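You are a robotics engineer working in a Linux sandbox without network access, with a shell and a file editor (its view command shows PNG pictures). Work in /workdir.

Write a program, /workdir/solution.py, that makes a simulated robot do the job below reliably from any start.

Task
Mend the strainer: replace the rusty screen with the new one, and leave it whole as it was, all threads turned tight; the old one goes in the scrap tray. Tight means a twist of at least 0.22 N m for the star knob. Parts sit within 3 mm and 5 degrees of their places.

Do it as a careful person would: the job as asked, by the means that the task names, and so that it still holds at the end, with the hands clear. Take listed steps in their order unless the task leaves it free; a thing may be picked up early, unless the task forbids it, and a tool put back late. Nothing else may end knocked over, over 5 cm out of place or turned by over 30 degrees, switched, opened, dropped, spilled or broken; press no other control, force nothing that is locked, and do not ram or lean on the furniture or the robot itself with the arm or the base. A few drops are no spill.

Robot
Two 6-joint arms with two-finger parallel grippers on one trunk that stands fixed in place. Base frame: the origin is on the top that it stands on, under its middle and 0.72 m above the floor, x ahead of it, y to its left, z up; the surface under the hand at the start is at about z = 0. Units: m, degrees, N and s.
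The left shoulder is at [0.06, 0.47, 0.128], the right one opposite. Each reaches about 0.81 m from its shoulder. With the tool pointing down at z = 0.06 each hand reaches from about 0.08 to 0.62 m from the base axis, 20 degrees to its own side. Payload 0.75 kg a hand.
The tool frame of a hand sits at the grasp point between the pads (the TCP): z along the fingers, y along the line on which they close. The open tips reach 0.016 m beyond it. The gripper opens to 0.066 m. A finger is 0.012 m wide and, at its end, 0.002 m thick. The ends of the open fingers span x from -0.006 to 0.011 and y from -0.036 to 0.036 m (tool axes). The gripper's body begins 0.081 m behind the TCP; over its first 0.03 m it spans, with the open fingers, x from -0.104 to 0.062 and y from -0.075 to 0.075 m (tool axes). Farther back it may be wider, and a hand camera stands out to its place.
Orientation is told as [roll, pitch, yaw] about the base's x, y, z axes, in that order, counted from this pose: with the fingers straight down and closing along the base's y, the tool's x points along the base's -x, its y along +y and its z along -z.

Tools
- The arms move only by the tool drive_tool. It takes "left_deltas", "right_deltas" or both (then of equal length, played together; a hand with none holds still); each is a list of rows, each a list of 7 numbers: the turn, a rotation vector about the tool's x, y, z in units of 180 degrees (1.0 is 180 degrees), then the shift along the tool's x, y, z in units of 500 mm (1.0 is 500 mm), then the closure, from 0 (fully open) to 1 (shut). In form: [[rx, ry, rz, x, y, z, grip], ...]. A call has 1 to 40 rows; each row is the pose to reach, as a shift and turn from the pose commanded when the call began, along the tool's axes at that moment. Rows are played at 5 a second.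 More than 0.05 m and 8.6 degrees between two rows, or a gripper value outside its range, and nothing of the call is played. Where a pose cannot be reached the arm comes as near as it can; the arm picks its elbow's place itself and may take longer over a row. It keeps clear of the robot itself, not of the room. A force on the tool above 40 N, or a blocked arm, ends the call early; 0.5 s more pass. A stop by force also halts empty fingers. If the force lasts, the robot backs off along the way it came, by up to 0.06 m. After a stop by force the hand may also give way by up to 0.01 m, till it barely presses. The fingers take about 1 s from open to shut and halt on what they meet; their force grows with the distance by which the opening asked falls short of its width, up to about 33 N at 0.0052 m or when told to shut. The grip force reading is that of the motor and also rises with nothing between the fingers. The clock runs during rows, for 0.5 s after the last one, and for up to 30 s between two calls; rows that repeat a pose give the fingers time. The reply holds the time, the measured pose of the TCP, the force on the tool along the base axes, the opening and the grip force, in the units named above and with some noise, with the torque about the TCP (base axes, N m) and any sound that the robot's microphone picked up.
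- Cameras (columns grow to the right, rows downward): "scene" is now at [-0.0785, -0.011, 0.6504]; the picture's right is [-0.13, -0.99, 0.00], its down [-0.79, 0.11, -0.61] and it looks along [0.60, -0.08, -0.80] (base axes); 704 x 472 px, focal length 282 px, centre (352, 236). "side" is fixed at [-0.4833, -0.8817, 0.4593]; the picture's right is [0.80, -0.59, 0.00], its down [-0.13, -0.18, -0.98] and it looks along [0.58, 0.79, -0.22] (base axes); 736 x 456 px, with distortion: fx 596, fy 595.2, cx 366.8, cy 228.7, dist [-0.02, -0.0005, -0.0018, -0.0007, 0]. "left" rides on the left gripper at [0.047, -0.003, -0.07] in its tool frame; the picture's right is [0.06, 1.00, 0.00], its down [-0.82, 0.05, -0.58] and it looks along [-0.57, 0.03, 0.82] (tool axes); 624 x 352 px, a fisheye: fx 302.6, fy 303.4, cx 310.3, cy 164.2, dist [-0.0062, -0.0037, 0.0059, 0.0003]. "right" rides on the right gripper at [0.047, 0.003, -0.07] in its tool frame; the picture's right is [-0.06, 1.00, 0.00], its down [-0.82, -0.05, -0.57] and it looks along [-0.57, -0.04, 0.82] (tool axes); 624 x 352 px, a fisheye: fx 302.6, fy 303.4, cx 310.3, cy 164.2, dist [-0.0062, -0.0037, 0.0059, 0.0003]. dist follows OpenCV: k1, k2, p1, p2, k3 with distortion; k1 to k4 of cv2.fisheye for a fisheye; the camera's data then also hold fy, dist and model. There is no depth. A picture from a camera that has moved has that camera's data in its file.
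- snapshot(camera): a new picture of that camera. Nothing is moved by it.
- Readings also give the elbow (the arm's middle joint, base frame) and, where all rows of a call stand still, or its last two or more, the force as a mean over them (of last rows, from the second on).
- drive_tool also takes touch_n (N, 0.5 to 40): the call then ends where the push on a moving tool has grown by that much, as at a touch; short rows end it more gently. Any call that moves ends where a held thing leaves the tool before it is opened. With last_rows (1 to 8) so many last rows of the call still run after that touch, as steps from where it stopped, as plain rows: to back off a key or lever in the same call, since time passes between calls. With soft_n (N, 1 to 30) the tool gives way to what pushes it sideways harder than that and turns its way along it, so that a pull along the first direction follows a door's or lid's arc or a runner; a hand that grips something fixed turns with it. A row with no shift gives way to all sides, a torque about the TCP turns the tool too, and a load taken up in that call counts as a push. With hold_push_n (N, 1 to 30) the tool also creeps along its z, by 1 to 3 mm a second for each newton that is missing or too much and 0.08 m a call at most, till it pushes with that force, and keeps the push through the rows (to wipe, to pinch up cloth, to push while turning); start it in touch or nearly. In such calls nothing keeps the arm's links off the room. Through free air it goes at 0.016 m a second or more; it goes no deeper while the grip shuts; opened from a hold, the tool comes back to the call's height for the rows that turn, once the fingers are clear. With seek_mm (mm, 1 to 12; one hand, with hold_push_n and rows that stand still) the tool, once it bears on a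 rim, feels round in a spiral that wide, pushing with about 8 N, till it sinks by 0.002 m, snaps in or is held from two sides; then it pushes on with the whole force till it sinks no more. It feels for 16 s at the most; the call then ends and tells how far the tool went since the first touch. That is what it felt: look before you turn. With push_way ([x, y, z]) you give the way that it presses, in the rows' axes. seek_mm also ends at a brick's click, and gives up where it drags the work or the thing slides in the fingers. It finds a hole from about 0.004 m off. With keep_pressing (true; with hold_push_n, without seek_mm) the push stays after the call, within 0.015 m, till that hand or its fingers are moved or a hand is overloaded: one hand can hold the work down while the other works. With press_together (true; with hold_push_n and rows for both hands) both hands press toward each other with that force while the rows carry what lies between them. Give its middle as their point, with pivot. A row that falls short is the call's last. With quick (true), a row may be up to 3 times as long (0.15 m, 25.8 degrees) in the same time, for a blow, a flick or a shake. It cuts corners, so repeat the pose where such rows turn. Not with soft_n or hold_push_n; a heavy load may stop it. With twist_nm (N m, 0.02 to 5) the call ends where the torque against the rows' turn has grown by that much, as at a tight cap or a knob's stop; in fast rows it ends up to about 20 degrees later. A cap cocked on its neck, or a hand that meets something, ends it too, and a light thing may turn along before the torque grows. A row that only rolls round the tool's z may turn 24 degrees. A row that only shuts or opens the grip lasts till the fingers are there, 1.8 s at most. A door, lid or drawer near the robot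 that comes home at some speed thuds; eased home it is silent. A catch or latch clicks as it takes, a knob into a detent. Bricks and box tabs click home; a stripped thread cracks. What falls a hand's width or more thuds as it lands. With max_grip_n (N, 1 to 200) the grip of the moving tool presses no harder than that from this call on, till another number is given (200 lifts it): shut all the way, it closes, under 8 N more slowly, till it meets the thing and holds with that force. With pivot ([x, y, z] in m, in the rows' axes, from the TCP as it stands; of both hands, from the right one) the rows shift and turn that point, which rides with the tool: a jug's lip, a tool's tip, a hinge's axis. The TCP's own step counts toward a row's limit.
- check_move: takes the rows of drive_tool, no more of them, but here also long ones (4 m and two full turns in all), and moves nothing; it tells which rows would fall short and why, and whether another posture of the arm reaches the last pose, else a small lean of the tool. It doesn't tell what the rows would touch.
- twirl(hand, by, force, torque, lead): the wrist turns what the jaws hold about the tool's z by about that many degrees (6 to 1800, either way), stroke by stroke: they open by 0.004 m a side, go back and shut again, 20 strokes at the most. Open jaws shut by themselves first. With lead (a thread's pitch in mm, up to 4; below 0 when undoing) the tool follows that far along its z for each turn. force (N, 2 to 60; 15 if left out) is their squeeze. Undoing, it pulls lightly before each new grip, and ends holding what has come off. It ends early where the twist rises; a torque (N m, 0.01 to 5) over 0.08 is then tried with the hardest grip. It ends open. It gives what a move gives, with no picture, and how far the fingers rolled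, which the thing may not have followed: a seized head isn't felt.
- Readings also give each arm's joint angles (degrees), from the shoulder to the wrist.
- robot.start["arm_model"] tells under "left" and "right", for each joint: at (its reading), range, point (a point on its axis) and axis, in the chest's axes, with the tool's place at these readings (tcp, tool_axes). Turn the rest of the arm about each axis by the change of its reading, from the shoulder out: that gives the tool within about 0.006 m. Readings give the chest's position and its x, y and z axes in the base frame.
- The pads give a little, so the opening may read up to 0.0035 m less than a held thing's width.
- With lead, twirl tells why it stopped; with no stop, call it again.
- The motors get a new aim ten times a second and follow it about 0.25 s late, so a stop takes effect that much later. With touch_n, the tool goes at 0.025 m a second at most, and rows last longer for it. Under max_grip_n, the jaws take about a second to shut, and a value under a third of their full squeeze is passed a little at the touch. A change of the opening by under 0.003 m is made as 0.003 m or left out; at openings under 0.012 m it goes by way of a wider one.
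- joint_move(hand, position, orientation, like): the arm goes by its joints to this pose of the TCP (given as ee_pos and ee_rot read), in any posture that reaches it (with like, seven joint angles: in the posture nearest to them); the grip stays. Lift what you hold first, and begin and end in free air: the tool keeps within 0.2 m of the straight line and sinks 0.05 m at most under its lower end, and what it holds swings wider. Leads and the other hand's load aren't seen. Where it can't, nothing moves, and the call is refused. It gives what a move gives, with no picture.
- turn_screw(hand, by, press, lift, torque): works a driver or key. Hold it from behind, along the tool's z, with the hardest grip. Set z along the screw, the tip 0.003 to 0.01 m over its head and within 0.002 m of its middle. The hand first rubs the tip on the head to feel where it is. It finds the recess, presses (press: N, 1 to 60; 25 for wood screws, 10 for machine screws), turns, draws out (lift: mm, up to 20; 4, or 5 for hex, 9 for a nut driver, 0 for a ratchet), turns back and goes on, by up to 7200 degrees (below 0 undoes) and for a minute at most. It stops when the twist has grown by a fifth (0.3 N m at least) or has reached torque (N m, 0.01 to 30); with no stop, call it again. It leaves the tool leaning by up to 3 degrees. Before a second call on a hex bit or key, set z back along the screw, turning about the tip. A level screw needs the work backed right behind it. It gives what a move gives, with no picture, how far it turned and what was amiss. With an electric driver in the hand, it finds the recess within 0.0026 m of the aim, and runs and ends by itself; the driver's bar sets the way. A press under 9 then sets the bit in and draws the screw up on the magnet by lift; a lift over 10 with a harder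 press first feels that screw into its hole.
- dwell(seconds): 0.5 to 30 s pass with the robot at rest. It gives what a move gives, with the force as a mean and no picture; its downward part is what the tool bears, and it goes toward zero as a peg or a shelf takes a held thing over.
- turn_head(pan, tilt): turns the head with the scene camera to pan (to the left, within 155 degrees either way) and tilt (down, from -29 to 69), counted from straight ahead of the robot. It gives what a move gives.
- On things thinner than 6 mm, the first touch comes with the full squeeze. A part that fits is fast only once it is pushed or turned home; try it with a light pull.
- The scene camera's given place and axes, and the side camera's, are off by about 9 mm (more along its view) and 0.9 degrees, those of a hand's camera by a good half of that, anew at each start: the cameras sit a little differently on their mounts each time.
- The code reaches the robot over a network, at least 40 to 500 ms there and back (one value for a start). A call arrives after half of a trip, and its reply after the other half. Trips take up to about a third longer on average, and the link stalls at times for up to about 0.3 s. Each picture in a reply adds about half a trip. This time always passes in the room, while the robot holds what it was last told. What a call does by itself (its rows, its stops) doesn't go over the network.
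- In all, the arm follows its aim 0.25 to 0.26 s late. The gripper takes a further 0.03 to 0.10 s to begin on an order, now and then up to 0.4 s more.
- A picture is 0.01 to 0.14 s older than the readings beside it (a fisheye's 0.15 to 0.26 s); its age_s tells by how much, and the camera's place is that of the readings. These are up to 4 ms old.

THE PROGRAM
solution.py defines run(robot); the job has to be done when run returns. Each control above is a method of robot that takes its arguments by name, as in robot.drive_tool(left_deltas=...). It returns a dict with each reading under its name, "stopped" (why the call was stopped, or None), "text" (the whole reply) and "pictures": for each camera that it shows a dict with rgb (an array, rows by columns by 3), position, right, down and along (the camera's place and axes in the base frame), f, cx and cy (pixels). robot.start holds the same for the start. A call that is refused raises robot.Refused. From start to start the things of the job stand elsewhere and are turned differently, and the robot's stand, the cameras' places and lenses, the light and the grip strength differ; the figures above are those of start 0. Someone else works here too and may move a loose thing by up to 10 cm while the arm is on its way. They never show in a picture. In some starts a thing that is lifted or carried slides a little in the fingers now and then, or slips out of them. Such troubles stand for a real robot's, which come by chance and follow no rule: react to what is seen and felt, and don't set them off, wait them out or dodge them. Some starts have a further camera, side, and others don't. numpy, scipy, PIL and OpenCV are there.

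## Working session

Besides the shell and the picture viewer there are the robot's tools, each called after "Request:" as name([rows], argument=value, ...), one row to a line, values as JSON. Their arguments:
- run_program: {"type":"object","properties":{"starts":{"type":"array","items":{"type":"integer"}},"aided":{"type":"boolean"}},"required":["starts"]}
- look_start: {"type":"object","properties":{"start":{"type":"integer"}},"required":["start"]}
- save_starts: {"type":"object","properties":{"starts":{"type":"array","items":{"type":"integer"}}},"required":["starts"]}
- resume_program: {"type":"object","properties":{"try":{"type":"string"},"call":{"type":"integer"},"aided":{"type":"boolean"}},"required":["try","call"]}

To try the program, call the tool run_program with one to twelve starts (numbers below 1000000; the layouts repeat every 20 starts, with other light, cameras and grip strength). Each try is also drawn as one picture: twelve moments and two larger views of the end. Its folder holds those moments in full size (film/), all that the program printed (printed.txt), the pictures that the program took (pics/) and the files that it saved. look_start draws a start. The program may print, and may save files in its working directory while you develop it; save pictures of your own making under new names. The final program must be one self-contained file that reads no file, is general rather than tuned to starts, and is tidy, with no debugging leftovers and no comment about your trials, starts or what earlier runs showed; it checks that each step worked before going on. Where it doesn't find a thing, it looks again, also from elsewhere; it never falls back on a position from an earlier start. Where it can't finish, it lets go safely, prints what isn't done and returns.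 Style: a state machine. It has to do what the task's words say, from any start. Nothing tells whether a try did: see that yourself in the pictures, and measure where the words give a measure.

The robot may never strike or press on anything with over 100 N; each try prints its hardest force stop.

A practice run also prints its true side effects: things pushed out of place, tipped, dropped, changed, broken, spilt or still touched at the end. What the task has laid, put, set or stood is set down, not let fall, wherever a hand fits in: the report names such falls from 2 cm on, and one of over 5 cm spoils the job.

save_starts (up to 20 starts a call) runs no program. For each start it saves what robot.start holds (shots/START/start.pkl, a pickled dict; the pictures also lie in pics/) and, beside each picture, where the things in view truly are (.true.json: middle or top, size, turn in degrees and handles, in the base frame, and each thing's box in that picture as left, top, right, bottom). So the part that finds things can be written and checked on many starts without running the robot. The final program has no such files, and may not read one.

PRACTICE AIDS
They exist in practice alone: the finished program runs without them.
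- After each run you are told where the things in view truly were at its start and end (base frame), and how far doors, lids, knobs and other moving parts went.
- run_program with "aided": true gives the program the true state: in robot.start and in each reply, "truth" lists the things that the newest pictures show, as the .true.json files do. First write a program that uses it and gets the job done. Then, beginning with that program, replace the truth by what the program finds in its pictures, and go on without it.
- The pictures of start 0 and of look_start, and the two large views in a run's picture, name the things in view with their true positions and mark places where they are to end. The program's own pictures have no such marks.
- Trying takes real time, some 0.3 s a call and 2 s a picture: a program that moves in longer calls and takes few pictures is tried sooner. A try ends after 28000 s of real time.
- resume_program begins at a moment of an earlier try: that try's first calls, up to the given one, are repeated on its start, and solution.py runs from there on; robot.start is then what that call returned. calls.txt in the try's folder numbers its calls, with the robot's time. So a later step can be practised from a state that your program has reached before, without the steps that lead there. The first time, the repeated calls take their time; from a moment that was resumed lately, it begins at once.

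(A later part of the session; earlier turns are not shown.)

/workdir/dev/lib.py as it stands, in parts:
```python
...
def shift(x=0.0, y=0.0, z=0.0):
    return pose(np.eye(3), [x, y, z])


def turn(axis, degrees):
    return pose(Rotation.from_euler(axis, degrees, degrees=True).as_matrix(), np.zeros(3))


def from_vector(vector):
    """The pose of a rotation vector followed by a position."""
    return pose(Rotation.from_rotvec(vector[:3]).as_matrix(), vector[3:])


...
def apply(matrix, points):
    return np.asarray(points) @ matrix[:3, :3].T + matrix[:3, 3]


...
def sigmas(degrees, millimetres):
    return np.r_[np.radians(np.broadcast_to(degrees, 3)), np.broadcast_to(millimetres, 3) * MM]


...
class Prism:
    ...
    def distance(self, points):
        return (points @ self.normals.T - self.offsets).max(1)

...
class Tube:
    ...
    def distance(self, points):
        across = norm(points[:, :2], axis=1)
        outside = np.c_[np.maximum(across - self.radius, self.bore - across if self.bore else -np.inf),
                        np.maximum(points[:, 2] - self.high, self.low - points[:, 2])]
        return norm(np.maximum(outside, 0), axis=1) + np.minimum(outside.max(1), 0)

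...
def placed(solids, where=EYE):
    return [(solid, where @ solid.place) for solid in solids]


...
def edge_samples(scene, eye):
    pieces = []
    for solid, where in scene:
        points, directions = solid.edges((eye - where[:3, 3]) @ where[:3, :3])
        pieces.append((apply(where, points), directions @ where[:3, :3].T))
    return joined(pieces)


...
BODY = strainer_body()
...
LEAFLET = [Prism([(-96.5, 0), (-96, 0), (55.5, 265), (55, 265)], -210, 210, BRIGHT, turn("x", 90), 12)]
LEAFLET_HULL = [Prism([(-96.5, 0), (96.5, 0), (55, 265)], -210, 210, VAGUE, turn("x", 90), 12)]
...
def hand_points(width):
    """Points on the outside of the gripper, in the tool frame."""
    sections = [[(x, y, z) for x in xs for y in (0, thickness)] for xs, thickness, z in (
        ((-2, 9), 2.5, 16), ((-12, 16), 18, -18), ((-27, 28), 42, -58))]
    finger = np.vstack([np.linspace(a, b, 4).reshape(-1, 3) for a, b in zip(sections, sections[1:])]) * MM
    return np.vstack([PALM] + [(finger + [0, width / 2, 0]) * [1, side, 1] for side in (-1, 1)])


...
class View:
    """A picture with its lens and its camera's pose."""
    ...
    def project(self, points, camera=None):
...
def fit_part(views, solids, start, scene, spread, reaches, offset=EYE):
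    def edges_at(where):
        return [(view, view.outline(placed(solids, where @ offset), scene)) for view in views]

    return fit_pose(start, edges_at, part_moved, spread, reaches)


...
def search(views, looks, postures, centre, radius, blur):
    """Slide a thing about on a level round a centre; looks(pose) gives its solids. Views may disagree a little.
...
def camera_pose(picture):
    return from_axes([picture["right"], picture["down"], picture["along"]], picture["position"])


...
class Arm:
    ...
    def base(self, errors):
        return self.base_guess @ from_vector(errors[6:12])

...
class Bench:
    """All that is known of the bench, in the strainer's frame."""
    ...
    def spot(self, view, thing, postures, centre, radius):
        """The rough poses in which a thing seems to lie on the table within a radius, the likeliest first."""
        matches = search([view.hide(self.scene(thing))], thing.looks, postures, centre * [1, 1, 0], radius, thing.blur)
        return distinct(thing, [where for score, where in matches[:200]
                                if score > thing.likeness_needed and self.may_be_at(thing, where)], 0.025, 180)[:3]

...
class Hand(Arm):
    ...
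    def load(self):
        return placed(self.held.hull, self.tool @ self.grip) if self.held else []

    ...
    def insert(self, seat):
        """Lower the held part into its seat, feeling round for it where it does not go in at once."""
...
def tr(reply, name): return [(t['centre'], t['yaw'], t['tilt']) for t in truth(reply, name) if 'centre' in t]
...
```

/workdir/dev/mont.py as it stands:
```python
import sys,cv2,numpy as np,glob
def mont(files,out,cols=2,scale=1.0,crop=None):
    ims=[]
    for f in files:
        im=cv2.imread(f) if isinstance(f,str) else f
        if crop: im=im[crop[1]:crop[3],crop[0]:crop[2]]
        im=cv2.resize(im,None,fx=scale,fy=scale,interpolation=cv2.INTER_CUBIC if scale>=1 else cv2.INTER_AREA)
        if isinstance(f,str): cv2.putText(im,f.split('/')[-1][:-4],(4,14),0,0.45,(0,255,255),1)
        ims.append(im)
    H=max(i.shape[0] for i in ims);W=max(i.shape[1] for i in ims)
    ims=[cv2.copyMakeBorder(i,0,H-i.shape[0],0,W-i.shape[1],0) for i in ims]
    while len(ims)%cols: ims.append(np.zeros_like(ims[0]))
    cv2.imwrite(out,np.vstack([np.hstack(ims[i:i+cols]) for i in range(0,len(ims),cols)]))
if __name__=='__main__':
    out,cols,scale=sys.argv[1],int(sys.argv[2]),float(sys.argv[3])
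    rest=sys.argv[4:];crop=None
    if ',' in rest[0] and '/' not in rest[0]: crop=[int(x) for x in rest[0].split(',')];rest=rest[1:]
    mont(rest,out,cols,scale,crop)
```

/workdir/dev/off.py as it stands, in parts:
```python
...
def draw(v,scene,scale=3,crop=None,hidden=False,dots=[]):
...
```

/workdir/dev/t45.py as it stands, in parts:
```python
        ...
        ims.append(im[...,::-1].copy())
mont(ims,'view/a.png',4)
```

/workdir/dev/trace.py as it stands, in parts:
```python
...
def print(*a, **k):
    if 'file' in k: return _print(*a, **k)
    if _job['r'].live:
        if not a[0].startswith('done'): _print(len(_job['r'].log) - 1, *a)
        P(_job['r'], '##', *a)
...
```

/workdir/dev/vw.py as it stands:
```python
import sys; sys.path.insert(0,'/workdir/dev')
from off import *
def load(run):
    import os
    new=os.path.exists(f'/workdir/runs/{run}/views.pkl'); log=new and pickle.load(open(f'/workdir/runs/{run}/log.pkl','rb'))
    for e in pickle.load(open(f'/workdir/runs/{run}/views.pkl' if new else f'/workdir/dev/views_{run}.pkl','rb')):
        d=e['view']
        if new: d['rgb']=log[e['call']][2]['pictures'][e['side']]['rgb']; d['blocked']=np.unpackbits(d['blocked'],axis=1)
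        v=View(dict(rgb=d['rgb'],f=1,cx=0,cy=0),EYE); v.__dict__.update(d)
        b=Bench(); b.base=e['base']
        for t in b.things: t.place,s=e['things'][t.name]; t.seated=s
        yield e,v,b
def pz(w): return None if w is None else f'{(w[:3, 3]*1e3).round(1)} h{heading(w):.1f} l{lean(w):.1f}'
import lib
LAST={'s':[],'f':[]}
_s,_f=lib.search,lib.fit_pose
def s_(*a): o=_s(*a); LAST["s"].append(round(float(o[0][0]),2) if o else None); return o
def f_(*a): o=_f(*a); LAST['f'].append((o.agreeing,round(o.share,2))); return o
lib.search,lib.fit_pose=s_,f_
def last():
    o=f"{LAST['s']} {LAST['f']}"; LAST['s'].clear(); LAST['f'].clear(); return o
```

```bash
cd /workdir && cat dev/show.py; grep -vE "sight|twist|settle" runs/028_start133/trace.txt | sed -n '/^1[89][0-9] /p;/^2[0-3][0-9] /p' | cut -c1-200
```

```text
"""usage: show.py out cols scale RUN:call[:thing] ...   draws the looks with the believed scene"""
import sys; sys.path.insert(0,'/workdir/dev')
from vw import *
out,cols,scale=sys.argv[1],int(sys.argv[2]),float(sys.argv[3]); ims=[]; cache={}
for a in sys.argv[4:]:
    run,call,*name=a.split(':')
    if run not in cache: cache={run:{e['call']:(e,v,b) for e,v,b in load(run)}}
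    e,v,b=cache[run][int(call)]
    im=cv2.resize(v.rgb,None,fx=scale,fy=scale,interpolation=cv2.INTER_CUBIC)
    for t in b.things:
        if name and name[0] in t.name and t.place is not None:
            for p in v.project(apply(t.place,t.points)): cv2.circle(im,tuple(((p+.5)*scale-.5).round().astype(int)),1,(0,255,0),-1)
    cv2.putText(im,a,(4,14),0,0.5,(255,255,0),1); ims.append(im)
while len(ims)%cols: ims.append(ims[0]*0)
cv2.imwrite(out,np.vstack([np.hstack(ims[i:i+cols]) for i in range(0,len(ims),cols)])[...,::-1])
181 t445 tug False [ -1.2  55.8 146. ] h30.1 l179.1
182 t446 lift left star knob grip [-1.2 -0.9 23.5] h90.4 l179.1 w 0.0311
183 t451 left go [118.8 219.3  43.6] h60.0 l179.8 off [ 0.2 -1.5  0.9] w 0.0311 [ 43.  -1. 129.   2.  52. 102.]
185 t454 regauge True [-2.  -0.7 22. ] h90.4 l178.8 part [119.9 219.8  21. ] h-30.1 l1.2 [[121, 219, 33, 179.0, 0], [55, -67, 15, -153.0, 53]]
188 t460 let go [119.1 216.6  66. ] h61.0 l179.1
189 t460 track left star knob [120.3 217.7  -0. ] h-30.0 l0.0 [0.65] (34, 1.0) [[122, 217, 12, 179.0, 0], [55, -67, 15, -153.0, 53]]
189 t460 ## done: unscrew the left star knob
192 t473 left go [  0.    0.  137.2] h-90.0 l180.0 off [ 0.3  0.  -3.7] w 0.0451 [ 78.  16.  87.   1.  78. -13.]
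196 t480 sink [ 0.9 -0.9  0.5] F [-0.4, -1.3, 3.3]
198 t485 lift clamp bar grip [ 0.  -0.4 17.9] h-89.8 l179.6 w 0.0246
199 t488 ## trouble: the left arm was stopped: stopped in row 8 (left hand): the held thing left the tool; the commanded pose is now the measured one
203 t496 left go [114.2 154.9 255. ] h-60.0 l180.0 off [-2.4  1.5  7.3] w 0.066 [52. -6. 90.  1. 95. -9.]
204 t496 spot clamp bar ['[170.4 127.4   0. ] h-0.0 l0.0'] [0.57] [[184, 126, 13, -89.0, 90]]
206 t513 left go [150.4 162.1 174.2] h-60.0 l180.0 off [ 1.2 -0.7  0.4] w 0.066 [ 46.  -0. 101.   1.  79. -15.]
208 t518 left go [135.7 107.4 174.2] h30.0 l180.0 off [-0.8  0.6 -0.3] w 0.066 [54.  6. 93.  1. 81. 83.]
210 t525 left go [205.  147.4 174.2] h-150.0 l180.0 off [-0.4 -0.1  0.3] w 0.066 [  42.    9.   89.    1.   82. -108.]
211 t525   rate clamp bar 3 0.67 [186.  125.7   7.4] h10 l0
211 t525   rate clamp bar 3 0.56 [184.2 134.5   7.1] h-13 l0
212 t535 left go [ 37.2 312.5 330. ] h-0.1 l180.0 off [-2.6  4.   3.1] w 0.066 [ 39. -34. 100.   2. 113.  38.]
213 t535 spot clamp bar [] [0.4] [[184, 126, 13, -89.0, 90]]
216 t535 spot clamp bar [] [0.49] [[184, 126, 13, -89.0, 90]]
218 t567 left go [120. 160. 255.] h-0.0 l180.0 off [-0.6 -0.4  0.7] w 0.066 [51. -5. 90.  1. 95. 50.]
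219 t567 spot clamp bar ['[171.8 126.9   0. ] h-0.0 l0.0'] [0.58] [[184, 126, 13, -89.0, 90]]
221 t585 left go [120.   0. 255.] h-0.0 l180.0 off [-0.2 -0.9 -5.1] w 0.066 [ 63.  25.  50.   1. 105.  62.]
222 t585 spot clamp bar ['[171.6 123.2   0. ] h-0.0 l0.0'] [0.61] [[184, 126, 13, -89.0, 90]]
224 t605 left go [-40. 160. 255.] h-0.0 l180.0 off [-0.2  0.2  1.7] w 0.066 [ 79. -18. 103.   1.  94.  78.]
225 t605 spot clamp bar ['[172.7 126.9   0. ] h-0.0 l0.0'] [0.58] [[184, 126, 13, -89.0, 90]]
227 t628 left go [-40.   0. 255.] h-0.0 l180.0 off [-0.7 -0.7 -3.2] w 0.066 [ 83.  14.  68.   1. 100.  82.]
228 t628 spot clamp bar [] [0.41] [[184, 126, 13, -89.0, 90]]
230 t652 left go [285.4 140.  255. ] h30.0 l180.0 off [ 2.4  0.6 -3.8] w 0.066 [ 36.  25.  50.   2. 106.  65.]
231 t652 spot clamp bar [] [0.31] [[184, 126, 13, -89.0, 90]]
233 t659 left go [125.4 300.  255. ] h30.0 l180.0 off [-1.9  0.9  2.6] w 0.066 [ 28. -22. 106.   2.  95.  58.]
234 t659 spot clamp bar [] [0.3] [[184, 126, 13, -89.0, 90]]
236 t682 left go [-40. 320. 255.] h-0.0 l180.0 off [-1.7  1.6  1.6] w 0.066 [ 64. -48. 122.   1. 105.  63.]
237 t682 spot clamp bar [] [0.38] [[184, 126, 13, -89.0, 90]]
238 t700 left go [ 37.2 312.5 330. ] h-0.1 l180.0 off [ 3.4 -1.1 -2.9] w 0.066 [ 39. -32. 100.   2. 113.  38.]
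```

View /workdir/runs/028_start133/film.png

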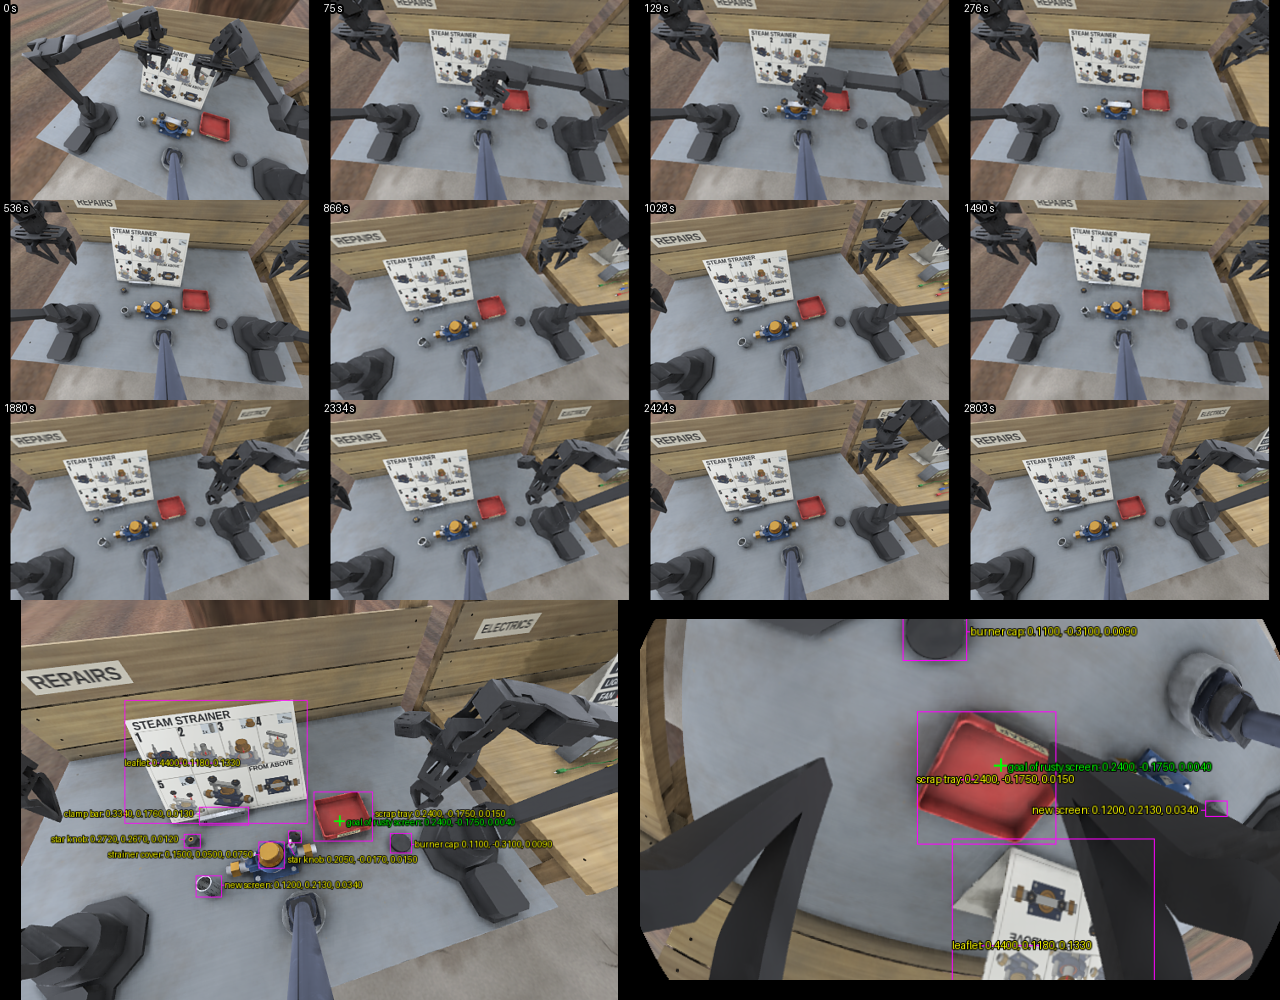

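```bash
cd /workdir && grep -vE "sight|twist|settle" runs/028_start133/trace.txt | sed -n '/^8[0-9] /p;/^9[0-9] /p;/^1[01][0-9] /p' | cut -c1-200
```

```text
80 t190 tug True [ -0.3 -55.9 136.3] h-30.3 l179.7
83 t195 tug False [  0.6 -56.5 145.4] h-150.3 l179.8
84 t197 lift right star knob grip [-0.2 -0.8 23.5] h90.3 l179.8 w 0.0311
84 t197 ## INJECT right star knob row 2 of 23
85 t201 ## trouble: the right arm was stopped: injected
88 t209 right go [ 130.2 -102.4  255. ] h180.0 l180.0 off [ 1.  -2.5  5.6] w 0.066 [  62.   25.   48.   -0.  106. -117.]
89 t209 spot right star knob ['[  78.3 -124.3   16.4] h90.0 l90.0', '[ 123.5 -124.3   16.4] h90.0 l90.0', '[ 61.6 -76.2   0. ] h40.0 l0.0'] [0.71] [[0, 56, 118, -90.0, 0], [55, -67, 15, -153.0, 53]]
91 t229 right go [ 118.3 -135.7  108.3] h180.0 l180.0 off [0.3 2.1 2.1] w 0.066 [  62.   18.   88.   -0.   73. -118.]
93 t234 right go [  78.3 -175.7  108.3] h90.0 l180.0 off [0.5 1.8 3.8] w 0.066 [ 64.   9. 102.  -1.  69. -25.]
95 t240 right go [  43.6 -115.7  108.3] h-30.0 l180.0 off [-0.9  0.5  1.3] w 0.066 [ 72.  16.  91.  -1.  72. 103.]
98 t247 right go [  88.9 -115.7  108.3] h-30.0 l180.0 off [-0.2 -1.  -0.4] w 0.066 [67. 19. 87. -1. 74. 97.]
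100 t252 right go [ 103.5 -170.4  108.3] h60.0 l180.0 off [0.8 0.7 3.3] w 0.066 [61. 11. 98. -1. 70.  2.]
102 t257 right go [ 158.2 -155.7  108.3] h150.0 l180.0 off [-0.7 -0.8 -1.5] w 0.066 [ 56.  19.  88.  -1.  74. -94.]
105 t265 right go [ 96.3 -96.2  98.4] h150.0 l180.0 off [0.4 1.  0.2] w 0.066 [ 67.  24.  81.  -1.  75. -83.]
106 t265 right go None off False w 0.066 [ 67.  24.  81.  -2.  75. -83.]
106 t265   rate right star knob 1 1.04 [ 60.  -75.5  11.2] h65 l0
106 t265   rate right star knob 1 0.94 [ 59.8 -75.5  11.3] h159 l180
106 t265   rate right star knob 1 0.88 [ 59.4 -67.2  15.3] h43 l53
106 t265   rate right star knob 1 0.76 [ 51.  -77.2  15.3] h145 l53
106 t265   rate right star knob 1 0.88 [ 58.9 -78.1  16.5] h-76 l90
106 t265 located right star knob [ 60.  -75.5  11.2] h65 l0 [[0, 56, 118, -90.0, 0], [55, -67, 15, -153.0, 53]]
106 t265 ## done: unscrew the right star knob
108 t279 right go [  36.2 -407.5  330. ] h-0.1 l180.0 off [-2.3 -6.6  1.7] w 0.066 [ 40. -34. 100.   0. 112.  41.]
109 t284 left go [-45.1  37.9 240. ] h-40.0 l180.0 off [-1.8 -1.7 -6.1] w 0.066 [82.  6. 81. -1. 93. 42.]
111 t289 left go [ 12.9  73.2 240. ] h-100.0 l180.0 off [-0.4 -0.7 -0.7] w 0.066 [ 73.   1.  87.   1.  93. -27.]
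113 t295 left go [ 30.  -0. 190.] h180.0 l180.0 off [-0.2 -0.5 -2.6] w 0.066 [  74.   15.   77.    1.   88. -107.]
115 t299 left go [ 34.5 -59.7 190. ] h120.0 l180.0 off [ 1.9 -0.8 -3.3] w 0.066 [  75.   29.   56.    1.   96. -166.]
118 t305 left go [ 40.   56.  205.4] h180.0 l180.0 off [-0.8  0.9  1.6] w 0.066 [  70.    5.   88.    1.   87. -111.]
```

```bash
cd /workdir && cat > dev/tr.sh <<'EOF'
#!/bin/bash
# usage: tr.sh run from to [extra exclude]
awk -v a=$2 -v b=$3 '$1>=a && $1<=b' /workdir/runs/$1/trace.txt | grep -vE " sight | twist | settle ${4:+|$4}" | cut -c1-${W:-170}
EOF
chmod +x dev/tr.sh; dev/tr.sh 028_start142 205 290 " go "; echo; dev/tr.sh 028_start140 295 345
```

```text
206 t413 tug False [  0.7  57.7 146.2] h30.5 l179.9
207 t414 lift left star knob grip [ 1.5 -1.2 23.5] h89.8 l179.9 w 0.031
207 t414 ## INJECT left star knob row 3 of 17
208 t419 ## trouble: the left arm was stopped: injected
212 t425 spot left star knob ['[199.5 -12.1   8.3] h133.8 l53.0', '[185.5 233.5  16.4] h120.0 l90.0', '[118.5  52.4  16.4] h-120.0 l90.0'] [0.43] [[112, -128, 15, 16.0, 5
226 t476   rate left star knob 3 0.52 [196.5 213.9  16.4] h5 l90
235 t508 spot left star knob ['[ 110.9 -123.7    0. ] h10.0 l0.0'] [0.42] [[112, -128, 15, 16.0, 51], [161, -40, 12, 46.0, 0]]
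250 t551   rate left star knob 3 0.88 [ 113.1 -129.7   15.1] h-76 l53
250 t551   rate left star knob 3 0.53 [ 106.6 -125.9   11.5] h-11 l0
250 t551   rate left star knob 3 0.51 [ 107.6 -134.1   15.2] h-117 l53
250 t551 located left star knob [ 113.1 -129.7   15.1] h-76 l53 [[112, -128, 15, 16.0, 51], [161, -40, 12, 46.0, 0]]
250 t551 ## trouble: there is no way to grip the left star knob
259 t570   rate left star knob 3 0.84 [ 113.1 -129.5   15.2] h-76 l53
259 t570   rate left star knob 3 0.51 [ 111.6 -124.4   15.3] h-31 l53
259 t570   rate left star knob 3 0.53 [ 107.6 -133.5   15.2] h-136 l53
259 t570   rate left star knob 3 0.58 [ 106.2 -124.9   11.3] h180 l180
262 t579 spot left star knob ['[ 113.6 -142.1    8.3] h-106.2 l53.0'] [0.38] [[112, -128, 15, 16.0, 51], [161, -40, 12, 46.0, 0]]
262 t579 located left star knob [ 113.1 -129.5   15.2] h-76 l53 [[112, -128, 15, 16.0, 51], [161, -40, 12, 46.0, 0]]
262 t579 ## trouble: there is no way to grip the left star knob
270 t610   rate left star knob 3 0.84 [ 112.9 -129.9   15.1] h-74 l53
270 t610   rate left star knob 3 0.58 [ 112.6 -126.9   15.2] h-34 l53
270 t610   rate left star knob 3 0.53 [ 107.  -126.1   11.4] h-71 l0
270 t610   rate left star knob 3 0.51 [ 113.2 -124.8   11.4] h159 l180
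270 t610   rate left star knob 3 0.65 [ 108.4 -133.3   15.3] h-119 l53
273 t619 spot left star knob ['[ 121.8 -115.1    8.3] h-16.2 l53.0', '[  32.  -237.    16.4] h-0.0 l90.0', '[ 222.  -100.5    8.3] h133.8 l53.0'] [0.5] [[112, -128, 15, 1
289 t684 located left star knob [ 112.9 -129.9   15.1] h-74 l53 [[112, -128, 15, 16.0, 51], [161, -40, 12, 46.0, 0]]
289 t684 ## trouble: there is no way to grip the left star knob

299 t718 sink [ 0.2 -0.2  0.1] F [1.1, -1.1, 0.4]
300 t721 in seat [ 0.1 -0.6 -0.3] F [0.3, -1.0, 4.6] None
302 t724 let go [ -0.6  -1.1 138.4] h44.9 l179.5
303 t724 sits cover True (70, 0.91) None
303 t724 ## done: put on the cover
305 t728 left go [-104.9   37.1  174.2] h30.0 l180.0 off [ 2.  -0.5  5.6] w 0.066 [ 83.  -4. 104.  -1.  81. 111.]
307 t732 left go [-90.2  91.8 174.2] h-60.0 l180.0 off [-0.4  0.6 -0.8] w 0.066 [ 79. -13. 115.  -1.  80.  17.]
309 t737 left go [-35.6  77.1 174.2] h-150.0 l180.0 off [ 0.1 -1.8 -2.9] w 0.066 [ 70.  -7. 109.  -1.  80. -82.]
310 t737   rate clamp bar 3 1.95 [-70.1  57.2   7.1] h169 l0
310 t737   rate clamp bar 3 0.98 [-77.9  59.2   7.1] h161 l0
310 t737   rate clamp bar 3 0.80 [-55.6  56.2   7. ] h-176 l0
310 t737   rate clamp bar 3 0.68 [-85.9  62.8   7.1] h152 l0
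310 t737 located clamp bar [-70.1  57.2   7.1] h169 l0 None
313 t751 left go [-69.7  59.3  44.2] h78.7 l168.0 off [-1.6 -0.1  1.4] w 0.0448 [ 74.  -2. 131.   8.  42. 144.]
314 t751 track clamp bar [-70.3  57.6  -0.2] h168.7 l0.4 [0.71] (193, 0.99) None
316 t756 ## trouble: the left hand met something: stopped in row 6 (left hand): the force on the tool passed its limit at 59 N (the readings are from after the stop); the
320 t765 left go [-104.9   37.6  174.4] h30.0 l180.0 off [ 1.7  0.9 -2.7] w 0.066 [ 83.  -3. 105.  -1.  80. 111.]
322 t769 left go [-90.3  92.3 174.4] h-60.0 l180.0 off [0.9 0.3 4.8] w 0.066 [ 79. -14. 114.  -1.  80.  17.]
324 t774 left go [-35.7  77.6 174.4] h-150.0 l180.0 off [ 0.6 -0.4 -3.5] w 0.066 [ 70.  -7. 109.  -1.  80. -83.]
325 t774   rate clamp bar 3 1.96 [-70.1  57.2   7.1] h169 l0
325 t774   rate clamp bar 3 0.78 [-55.7  56.2   6.9] h-177 l0
325 t774   rate clamp bar 3 0.98 [-78.5  58.3   6.9] h177 l0
325 t774 located clamp bar [-70.1  57.2   7.1] h169 l0 None
328 t788 left go [-69.7  59.3  44.3] h78.7 l168.0 off [-0.1 -1.1  0.5] w 0.0448 [ 73.  -1. 131.   8.  42. 143.]
329 t788 track clamp bar [-70.2  57.4  -0.1] h168.7 l0.3 [0.75] (191, 0.97) None
331 t793 ## trouble: the left hand met something: stopped in row 6 (left hand): the force on the tool passed its limit at 55 N (the readings are from after the stop); the
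335 t801 left go [-104.8   37.4  174.5] h30.0 l180.0 off [ 1.2  0.8 -3.1] w 0.066 [ 84.  -3. 104.  -1.  81. 111.]
337 t806 left go [-90.1  92.1 174.5] h-60.0 l180.0 off [ 0.8 -0.8  4.2] w 0.066 [ 79. -13. 114.  -1.  80.  17.]
339 t810 left go [-35.5  77.4 174.5] h-150.0 l180.0 off [ 0.4 -0.7 -3.8] w 0.066 [ 70.  -7. 109.  -1.  80. -82.]
340 t810   rate clamp bar 3 1.96 [-70.2  57.3   7.1] h169 l0
340 t810   rate clamp bar 3 0.82 [-55.8  56.2   7. ] h-176 l0
340 t810   rate clamp bar 3 0.94 [-78.8  58.5   7.1] h178 l0
340 t810 located clamp bar [-70.2  57.3   7.1] h169 l0 None
343 t824 left go [-69.8  59.3  44.2] h78.7 l168.0 off [-0.5 -0.9  0.4] w 0.0448 [ 73.  -2. 131.   8.  42. 143.]
344 t824 track clamp bar [-70.2  57.5   0. ] h168.7 l0.4 [0.74] (192, 0.99) None
```

```bash
cd /workdir && cat > dev/moved.py <<'EOF'
"""usage: moved.py run name : calls at which a thing's true place changed"""
import sys; sys.path.insert(0,'/workdir/dev')
from lib import *
for run in sys.argv[2:]:
    L=pickle.load(open(f'/workdir/runs/{run}/log.pkl','rb')); last=None; lc=0
    for i,e in enumerate(L):
        t=tr(e[2],sys.argv[1]) if 'truth' in e[2] else []
        if t:
            p=np.array(t[0][0])
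            if last is not None and norm(p-last)>.0015: print(run,'between',lc,i,(last*1e3).round(),(p*1e3).round(),t[0][1:])
            last,lc=p,i
EOF
python3 dev/moved.py leaflet 028_start1{32,33,34,35,36,37,38,39,40,42,43}; python3 dev/moved.py "scrap tray" 028_start1{32,35}; dev/tr.sh 028_start142 208 250 | grep " go "
```

```text
028_start133 between 198 199 [426. 118. 133.] [440. 118. 133.] (-93.0, 0)
028_start135 between 276 277 [518. -25. 133.] [536. -27. 133.] (-82.0, 0)
028_start142 between 220 221 [415. 122. 133.] [422. 135. 133.] (-79.0, 0)
028_start135 between 85 86 [ 290. -175.   15.] [ 290. -178.   15.] (-89.0, 0)
211 t425 left go [ 54.9 121.8 255. ] h30.0 l180.0 off [-0.3  3.6  5.2] w 0.0659 [ 69. -19. 103.   1.  94.  97.]
214 t447 left go [174.  -32.1 110.7] h30.0 l180.0 off [2.4 1.  0.4] w 0.0659 [62. 21. 84.  1. 75. 89.]
216 t451 left go [188.7  22.5 110.7] h-60.0 l180.0 off [0.5 1.  1.3] w 0.0659 [57. 13. 95.  1. 71. -6.]
218 t456 left go [243.3   7.9 110.7] h-150.0 l180.0 off [-1.   2.3 -0.6] w 0.0659 [  52.   22.   83.    1.   75. -101.]
221 t466 left go [191.3 263.6 108.3] h-90.0 l180.0 off [1.4 1.4 4.1] w 0.0659 [ 24. -16. 129.   2.  65. -69.]
223 t471 left go [151.3 223.6 108.3] h-0.0 l180.0 off [ 1.  -0.4  2.7] w 0.0659 [ 37. -18. 132.   1.  65.  34.]
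225 t476 left go [191.3 183.6 108.3] h90.0 l180.0 off [ 0.5 -0.8  0.1] w 0.0659 [ 39.  -7. 121.   1.  65. 126.]
228 t486 left go [ 84.3  62.3 108.3] h-0.0 l180.0 off [-0.6 -0.1 -0.5] w 0.0659 [ 69.  -1. 114.   0.  66.  67.]
230 t490 left go [124.3  22.3 108.3] h90.0 l180.0 off [-1.7  1.4 -1.1] w 0.0659 [ 65.   8. 103.   0.  68. 153.]
232 t498 left go [124.3 102.3 108.3] h-90.0 l180.0 off [ 1.3 -0.7  3.1] w 0.0659 [ 59.  -5. 118.   1.  65. -34.]
234 t508 left go [103.3 244.  330. ] h0.0 l180.0 off [2.  2.  4.3] w 0.0659 [ 41. -29.  96.   1. 111.  38.]
236 t518 right go [ 12.9 -73.2 240. ] h100.0 l180.0 off [ -3.6   4.1 -19.2] w 0.0659 [ 85.  44.  23.  -0. 115. -15.]
238 t523 right go [ 121.7 -102.2  240. ] h140.0 l180.0 off [-0.1  3.  -9. ] w 0.0659 [ 72.  34.  39.  -2. 109. -66.]
240 t529 right go [-34.5 -59.7 190. ] h60.0 l180.0 off [ 1.7 -0.2 -8.9] w 0.0659 [90. 35. 48. -2. 99. 32.]
242 t533 right go [-12.9 -73.2 190. ] h80.0 l180.0 off [-0.4 -0.2 -2.9] w 0.0659 [87. 30. 55. -2. 97. 10.]
245 t538 right go [  90.9 -158.4   98.4] h60.0 l180.0 off [ 1.4 -1.1  0.8] w 0.0659 [72. 18. 90. -1. 72. 15.]
247 t543 right go [ 145.5 -143.7   98.4] h150.0 l180.0 off [ 0.5 -2.2 -1.5] w 0.0659 [ 67.  25.  81.  -2.  76. -81.]
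249 t551 right go [  76.2 -103.7   98.4] h-30.0 l180.0 off [ 0.  -1.4 -1.5] w 0.0659 [ 76.  28.  76.  -1.  78. 108.]
```

```bash
cd /workdir && cat dev/t40.py; cat dev/calls.py | head -30; python3 dev/calls.py 028_start142 217 222 2>&1 | cut -c1-260
```

```text
from vw import *
import time
def setup(run, call, side='left'):
    log=pickle.load(open(f'runs/{run}/log.pkl','rb'))
    class R: start=log[0][2]
    for e,v,b in load(run):
        if e['call']>=call: break
    b.overview=View(log[0][2]['pictures']['scene'], b.base@camera_pose(log[0][2]['pictures']['scene']))
    h=Hand(R,side,b); h.base_guess=b.base; h.width=0.066
    return e,v,b,h
def rep(h,tag,target):
    t=time.time(); goal=h.posture(target)
    c=h.crossing(target,goal,0.01); t1=time.time()
    p=c or h.detour(goal,0.014)
    print(tag,'cross' if c else 'detour' if p else 'NONE',p and len(p),'room',round(h.room([h.joints])*1e3),round(h.room([goal])*1e3),p and round(h.room(p)*1e3),'t',round(t1-t,1),round(time.time()-t1,1))
    return p
if __name__=='__main__':
    e,v,b,h=setup('025_start113',261); h.joints=h.posture(e['tool']); k=b.cover; k.place=shift(-.2204,.0709)
    G=h.grasps(k,k.place); print(len(G))
    for g in G[:4]:
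        p=rep(h,pz(g),raised(g,.033))
        if p:
            for j in p[::3]: print('   ',pz(h.model_tool(j,h.errors)))
    e,v,b,h=setup('025_start101',175); print({t.name:pz(t.place) for t in b.things})
    b.cover.place=shift(.1,.398)
    for yaw in range(0,360,30):
        j=h.posture(above((.1,.398,.075),yaw))
        if j is None: continue
        h.joints=j; rep(h,yaw,h.rest_pose())
import sys,pickle,numpy as np
log=pickle.load(open(f'/workdir/runs/{sys.argv[1]}/log.pkl','rb'))
for i in range(int(sys.argv[2]),min(len(log),int(sys.argv[3])+1)):
    n,kw,o=log[i]
    if n!='drive_tool': print(i,n,kw); continue
    s='left' if 'left_deltas' in kw else 'right'; r=np.array(kw[s+'_deltas'])
    T=[(t['name'][:5],t['centre'],t['yaw'],t['tilt']) for t in o.get('truth',[]) if len(sys.argv)>4 and sys.argv[4] in t['name'] and 'centre' in t]
    print(i,s[0],len(r),'rot',(r[-1,:3]*180).round(1),'d',(r[-1,3:6]*500).round(1),'pos',(np.array(o[s+'_ee_pos'])*1000).round(1),o[s+'_ee_rot'],'F',o[s+'_ft_force'],'Tz',o[s+'_torque'][2],'w',o[s+'_width'],o[s+'_gripper_force'],(o['stopped'] or '')[:70],*T)
217 snapshot {'camera': 'left'}
218 l 18 rot [ 1.2  1.1 90.1] d [-38.5  41.9  13.3] pos [340.2 107.6 110.6] [0.6, -0.8, -152.3] F [-3.7, 4.0, 1.3] Tz 0.03 w 0.0659 0.0 
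219 snapshot {'camera': 'left'}
220 l 2 rot [-0. -0.  0.] d [ 0. -0.  0.] pos [340.6 107.5 109.7] [0.6, -0.8, -152.3] F [-1.8, 3.2, 0.4] Tz 0.05 w 0.0659 0.0 
221 l 17 rot [ -0.6   0.1 -60.5] d [  74.3 -249.5   -5.9] pos [291.6 362.4 114.2] [0.8, -2.1, -92.0] F [0.1, -0.8, 4.5] Tz 0.02 w 0.0659 0.1 
222 snapshot {'camera': 'left'}
```

```bash
cd /workdir && cat > dev/t48.py <<'EOF'
from vw import *
run='028_start142'
log=pickle.load(open(f'runs/{run}/log.pkl','rb'))
for e,v,b in load(run):
    if e['call']>=219: break
print(pz(b.leaflet.place), pz(e['tool']), pz(b.base))
rows=np.array(log[221][1]['left_deltas'])
true=shift(.315,.022)@turn('z',12)
for r in rows:
    T=e['tool']@from_vector(r[:6]*np.repeat([np.pi,.5],3)); P=apply(T,hand_points(.066)); out=[]
    for L in (b.leaflet.place,true):
        (s,w),=placed(LEAFLET_HULL,L); d=s.distance(apply(inv(w),P)); out+=[round(d.min()*1e3),(hand_points(.066)[d.argmin()]*1e3).round()]
    print(pz(T),*out)
cv2.imwrite('view/a.png',np.hstack([log[i][2]['pictures']['left']['rgb'] for i in (219,222)])[...,::-1])
EOF
python3 dev/t48.py; ls runs/028_start142/film
```

```text
[343.6  21.1   0. ] h9.0 l0.0 [241.9   9.3 110. ] h-150.1 l179.6 [ -98.3 -100.8    0.2] h-0.2 l0.3
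[241.5   7.9 149.6] h-150.3 l178.1 43 [ 75.  19. -58.] 18 [ 75.  19. -58.]
[241.5   7.9 149.6] h-150.3 l178.1 43 [ 75.  19. -58.] 18 [ 75.  19. -58.]
[245.2  34.9 151.8] h-144.5 l178.3 38 [ 75.  19. -58.] 12 [ 75.  19. -58.]
[246.9  60.1 156.1] h-139.0 l178.2 37 [ 75.  19. -58.] 9 [ 75.  19. -58.]
[246.6  85.3 159.5] h-133.5 l178.1 37 [ 9. 36. 16.] 9 [ 75.  19. -58.]
[244.3 110.1 161.7] h-128.0 l178.1 35 [ 9. 36. 16.] 7 [ 9. 36. 16.]
[240.2 134.4 163. ] h-122.6 l178.0 34 [ 9. 36. 16.] 5 [ 9. 36. 16.]
[234.3 158.1 163.1] h-117.1 l178.0 35 [ 9. 36. 16.] 5 [ 9. 36. 16.]
[226.8 181.  162.2] h-111.6 l177.9 37 [ 9. 36. 16.] 5 [ 9. 36. 16.]
[217.6 203.  160.2] h-106.1 l177.8 40 [ 9. 36. 16.] 7 [ 9. 36. 16.]
[207.1 223.9 157. ] h-100.6 l177.7 44 [ 9. 36. 16.] 10 [ 9. 36. 16.]
[195.2 243.6 152.8] h-95.2 l177.7 49 [ 9. 36. 16.] 19 [-2. 36. 16.]
[182.2 262.  147.4] h-89.7 l177.6 56 [ 9. 36. 16.] 29 [-17.  59. -31.]
[182.2 262.  147.4] h-89.7 l177.6 56 [ 9. 36. 16.] 29 [-17.  59. -31.]
[182.1 262.7 116.9] h-89.6 l179.8 43 [-5. 41.  5.] 14 [-27.  75. -58.]
[182.1 262.7 116.9] h-89.6 l179.8 43 [-5. 41.  5.] 14 [-27.  75. -58.]
[182.1 262.7 116.9] h-89.6 l179.8 43 [-5. 41.  5.] 14 [-27.  75. -58.]
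00_0s.png
01_41s.png
02_85s.png
03_136s.png
04_192s.png
05_298s.png
06_411s.png
07_601s.png
08_711s.png
09_876s.png
10_1038s.png
11_1253s.png
```

```bash
cd /workdir && grep -h "spot leaflet" runs/02[5-8]_*/trace.txt | sed -E "s/', '.*'\]/']/" | awk '{$1="";$2="";$3="";$4=""; print}' | sort | uniq | cut -c1-120; python3 - <<'EOF'
import sys; sys.path.insert(0,'/workdir/dev')
from lib import *
L=pickle.load(open('runs/028_start142/log.pkl','rb'))
print([(i,e[0],e[1] if e[0]=='turn_head' else '') for i,e in enumerate(L[:10])])
cv2.imwrite('view/a.png',np.hstack([e[2]['pictures']['scene']['rgb'] for e in L[1:8] if e[0]=='snapshot'][:2])[...,::-1])
EOF
```

```text
    ['[ 297. -103.4 0. ] h6.0 l0.0'] [0.96] None
    ['[ 299.1 -103.4 0. ] h6.0 l0.0'] [0.87] [[294, -104, 133, -84.0, 0]]
    ['[ 299.7 -100.6 0. ] h6.0 l0.0'] [0.94] [[294, -104, 133, -84.0, 0]]
    ['[ 299.7 -100.6 0. ] h6.0 l0.0'] [0.95] [[294, -104, 133, -84.0, 0]]
    ['[ 302. -116.6 0. ] h3.0 l0.0'] [0.93] [[304, -119, 133, -85.0, 0]]
    ['[213.1 126.7 0. ] h18.0 l0.0'] [0.93] [[212, 127, 133, -73.0, 0]]
    ['[215. 126.1 0. ] h18.0 l0.0'] [0.92] [[212, 128, 133, -73.0, 0]]
    ['[215. 126.1 0. ] h18.0 l0.0'] [0.93] [[212, 128, 133, -73.0, 0]]
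    ['[215.1 126.2 0. ] h18.0 l0.0'] [0.93] [[212, 128, 133, -73.0, 0]]
    ['[229.5 111.3 0. ] h6.0 l0.0'] [0.91] [[230, 108, 133, -83.0, 0]]
    ['[229.5 111.4 0. ] h6.0 l0.0'] [0.91] [[230, 108, 133, -83.0, 0]]
    ['[230.6 106.4 0. ] h6.0 l0.0'] [0.91] [[230, 108, 133, -83.0, 0]]
    ['[249.3 106.5 0. ] h-12.0 l0.0'] [0.9] [[254, 108, 133, -102.0, 0]]
    ['[250.8 134.7 0. ] h-3.0 l0.0'] [0.8] [[250, 133, 133, -91.0, 0]]
    ['[264.1 110.4 0. ] h-9.0 l0.0'] [0.74] [[254, 108, 133, -102.0, 0]]
    ['[264.8 39.8 0. ] h-0.0 l0.0'] [0.44] None
    ['[270.2 51.2 0. ] h-3.0 l0.0'] [0.75] [[278, 53, 133, -93.0, 0]]
    ['[271.1 91. 0. ] h-0.0 l0.0'] [0.86] [[275, 90, 133, -89.0, 0]]
    ['[271.1 94.4 0. ] h-0.0 l0.0'] [0.92] [[275, 90, 133, -89.0, 0]]
    ['[272.7 101.6 0. ] h6.0 l0.0'] [0.83] None
    ['[277.1 68.4 0. ] h-0.0 l0.0'] [0.94] [[276, 68, 133, -91.0, 0]]
    ['[277.6 68.9 0. ] h-0.0 l0.0'] [0.93] [[276, 68, 133, -91.0, 0]]
    ['[277.6 68.9 0. ] h-0.0 l0.0'] [0.94] [[276, 68, 133, -91.0, 0]]
    ['[285.4 105. 0. ] h6.0 l0.0'] [0.94] [[281, 106, 133, -85.0, 0]]
    ['[292.3 131.2 0. ] h-6.0 l0.0'] [0.42] [[250, 133, 133, -91.0, 0]]
    ['[293.2 -14.7 0. ] h6.0 l0.0'] [0.85] [[296, -12, 133, -84.0, 0]]
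    ['[294.7 15.7 0. ] h-9.0 l0.0'] [0.92] [[293, 12, 133, -97.0, 0]]
    ['[296.6 11.7 0. ] h-6.0 l0.0'] [0.95] None
    ['[297.3 66.7 0. ] h-3.0 l0.0'] [0.45] [[276, 68, 133, -91.0, 0]]
    ['[305.2 1.3 0. ] h-3.0 l0.0'] [0.88] [[296, 2, 133, -93.0, 0]]
    ['[305.8 -3.3 0. ] h-6.0 l0.0'] [0.93] [[306, -1, 133, -97.0, 0]]
    ['[307.4 -32.5 0. ] h3.0 l0.0'] [0.8] [[301, -38, 133, -86.0, 0]]
    ['[311. -39.4 0. ] h3.0 l0.0'] [0.78] None
    ['[312.6 -63.2 0. ] h-9.0 l0.0'] [0.95] [[314, -63, 133, -99.0, 0]]
    ['[319. 23.6 0. ] h12.0 l0.0'] [0.85] [[315, 22, 133, -78.0, 0]]
    ['[319.2 -75.2 0. ] h12.0 l0.0'] [0.96] [[318, -75, 133, -78.0, 0]]
    ['[324.2 -76.5 0. ] h12.0 l0.0'] [0.94] None
    ['[334.2 -75.9 0. ] h-9.0 l0.0'] [0.58] None
    ['[343.6 21.1 0. ] h9.0 l0.0'] [0.54] [[315, 22, 133, -78.0, 0]]
[(0, 'start', ''), (1, 'drive_tool', ''), (2, 'drive_tool', ''), (3, 'turn_head', {'pan': 5, 'tilt': 62}), (4, 'dwell', ''), (5, 'snapshot', ''), (6, 'snapshot', ''), (7, 'snapshot', ''), (8, 'snapshot', ''), (9, 'drive_tool', '')]
```

View /workdir/view/a.png

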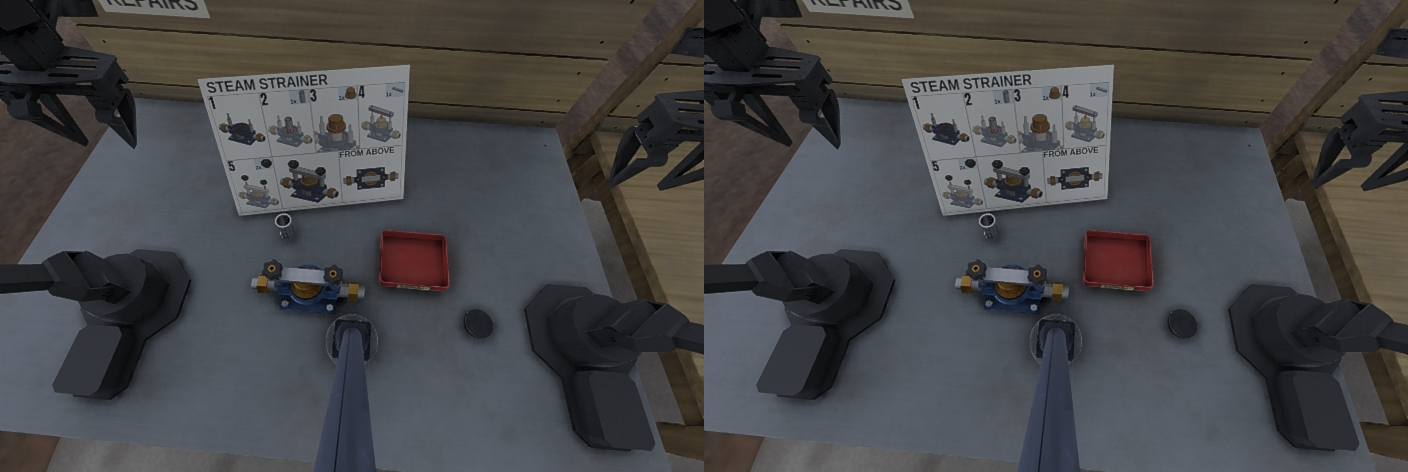

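```bash
cd /workdir && grep -E "spot leaflet.*\] \[0\.([45]|7[45])" runs/02[5-8]_*/trace.txt | cut -c1-90; ls shots | wc -l; cat dev/off.py; ls shots/0 shots/0/pics; cat > dev/t49.py <<'EOF'
from vw import *
import glob
def survey(run):
    log=pickle.load(open(f'runs/{run}/log.pkl','rb'))
    pic=[e[2]['pictures']['scene'] for e in log[1:8] if e[0]=='snapshot'][0]
    T={}
    for e in log[:40]:
        for t in e[2].get('truth',[]):
            if 'centre' in t: T.setdefault(t['name'],t)
    return pic,T
if __name__=='__main__':
    out={}
    for d in sorted(glob.glob('runs/02[0-8]_*')):
        r=d[5:]; n=int(r.split('start')[1])
        try: pic,T=survey(r)
        except Exception as ex: continue
        if 'leaflet' in T and 'strainer cover' in T: out[n]=(r,pic,T)
    pickle.dump(out,open('dev/surveys.pkl','wb')); print(len(out),sorted(out))
EOF
python3 dev/t49.py
```

```text
runs/025_start117/trace.txt:6 t7 spot leaflet ['[334.2 -75.9   0. ] h-9.0 l0.0'] [0.58] No
runs/025_start118/trace.txt:6 t5 spot leaflet ['[292.3 131.2   0. ] h-6.0 l0.0'] [0.42] [[
runs/025_start128/trace.txt:6 t8 spot leaflet ['[264.8  39.8   0. ] h-0.0 l0.0'] [0.44] No
runs/026_start123/trace.txt:6 t5 spot leaflet ['[264.1 110.4   0. ] h-9.0 l0.0', '[281.3 1
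runs/026_start125/trace.txt:6 t7 spot leaflet ['[270.2  51.2   0. ] h-3.0 l0.0'] [0.75] [[
runs/028_start133/trace.txt:6 t7 spot leaflet ['[297.3  66.7   0. ] h-3.0 l0.0', '[228.8  
runs/028_start142/trace.txt:6 t4 spot leaflet ['[343.6  21.1   0. ] h9.0 l0.0', '[277.9  1
20
import sys; sys.path.insert(0,'/workdir/dev')
from lib import *
from mont import mont
def views(run, centre=None, extra=lambda i: []):
    log=pickle.load(open(f'/workdir/runs/{run}/log.pkl','rb'))
    c=centre or truth(log[0][2],'strainer cover')[0]['centre']
    class R:
        start=log[0][2]; cur=None
        def snapshot(s,camera): return s.cur
    r=R(); arms={s:Arm(r,s,shift(-c[0],-c[1])) for s in ('left','right')}; out={}
    for i,(name,kw,o) in enumerate(log):
        if name=='snapshot':
            if kw['camera'] not in arms: continue
            a=arms[kw['camera']]; r.cur=o; v=a.look(); ok=a.sight(v,placed(BODY),extra(i))
            v.tool=a.tool; v.width=a.width; v.ok=ok; v.truth=o.get('truth'); out[i]=v
        elif i:
            for a in arms.values(): a.read(o)
    return out
def draw(v,scene,scale=3,crop=None,hidden=False,dots=[]):
    im=cv2.resize(v.rgb[...,::-1],None,fx=scale,fy=scale,interpolation=cv2.INTER_CUBIC); eye=v.camera[:3,3]
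    if scene:
        p,_=edge_samples(scene,eye); d=norm(p-eye,axis=1)
        if not hidden: p=p[cast(scene,eye,(p-eye)/d[:,None])[0]>d-MM]
        for u in v.project(p): cv2.circle(im,tuple(((u+.5)*scale-.5).round().astype(int).tolist()),1,(0,255,0),-1)
    for u in dots: cv2.circle(im,tuple(((u+.5)*scale-.5).round().astype(int).tolist()),1,(255,0,255),-1)
    return im if crop is None else im[crop[1]*scale:crop[3]*scale,crop[0]*scale:crop[2]*scale]
shots/0:
pics
start.pkl

shots/0/pics:
000_left.json
000_left.png
000_left.true.json
000_right.json
000_right.png
000_right.true.json
000_scene.json
000_scene.png
000_scene.true.json
000_side.json
000_side.png
000_side.true.json
51 [0, 1, 2, 3, 4, 5, 6, 7, 8, 9, 10, 11, 12, 13, 14, 15, 16, 17, 18, 19, 101, 112, 113, 114, 115, 116, 117, 118, 119, 120, 121, 122, 123, 125, 126, 127, 128, 129, 130, 131, 132, 133, 134, 135, 136, 137, 138, 139, 140, 142, 143]
```

```bash
cd /workdir && cat > dev/t50.py <<'EOF'
from vw import *
S=pickle.load(open('dev/surveys.pkl','rb'))
def prep(n):
    r,pic,T=S[n]; view=View(pic,camera_pose(pic))
    score, where = search([view], partial(placed, BODY), [turn("z", yaw) for yaw in range(-90, 90, 15)], np.array([0.25, 0, 0]), 0.3, 1.8)[0]
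    fit = fit_part([view], BODY, where, [], sigmas([0.01, 0.01, 10], [10, 10, 0.01]), (5, 3, 2, 2))
    b=Bench(); b.base=inv(fit.where); b.overview=view; view.camera=b.base@view.camera
    c=np.array(T['strainer cover']['centre']); true=shift(*((np.array(T['leaflet']['centre'])-c)*[1,1,0]))@turn('z',T['leaflet']['yaw']+90)
    return view,b,true,T
if __name__=='__main__':
    P={n:prep(n) for n in S}; pickle.dump(P,open('dev/surveys2.pkl','wb')); ims=[]
    for n in (117,118,128,133,142,123):
        view,b,true,T=P[n]; est=b.spot(view,b.leaflet,b.leaflet.standing,np.array([.2,0,0]),.42)[0]
        print(n,pz(est),pz(true),last()[:8])
        ims.append(draw(view,placed(LEAFLET,est),2,(150,0,470,240),dots=view.project(edge_samples(placed(LEAFLET,true),np.ones(3))[0])))
    cv2.imwrite('view/a.png',np.vstack([np.hstack(ims[:3]),np.hstack(ims[3:])]))
EOF
time python3 dev/t50.py
```

```text
117 [331.2 -67.1   0. ] h-12.0 l0.0 [314. -63.   0.] h-9.0 l0.0 [0.55] [
118 [269.6 154.6   0. ] h3.0 l0.0 [250. 133.   0.] h-1.0 l0.0 [0.39] [
128 [264.2  39.3   0. ] h-0.0 l0.0 [294.  37.   0.] h-3.0 l0.0 [0.44] [
133 [297.3  66.7   0. ] h-3.0 l0.0 [276.  68.   0.] h-1.0 l0.0 [0.45] [
142 [343.6  21.1   0. ] h9.0 l0.0 [315.  22.   0.] h12.0 l0.0 [0.54] [
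123 [264.1 110.4   0. ] h-9.0 l0.0 [254. 108.   0.] h-12.0 l0.0 [0.74] [
real	5m8.602s
user	5m6.678s
sys	0m2.800s
```

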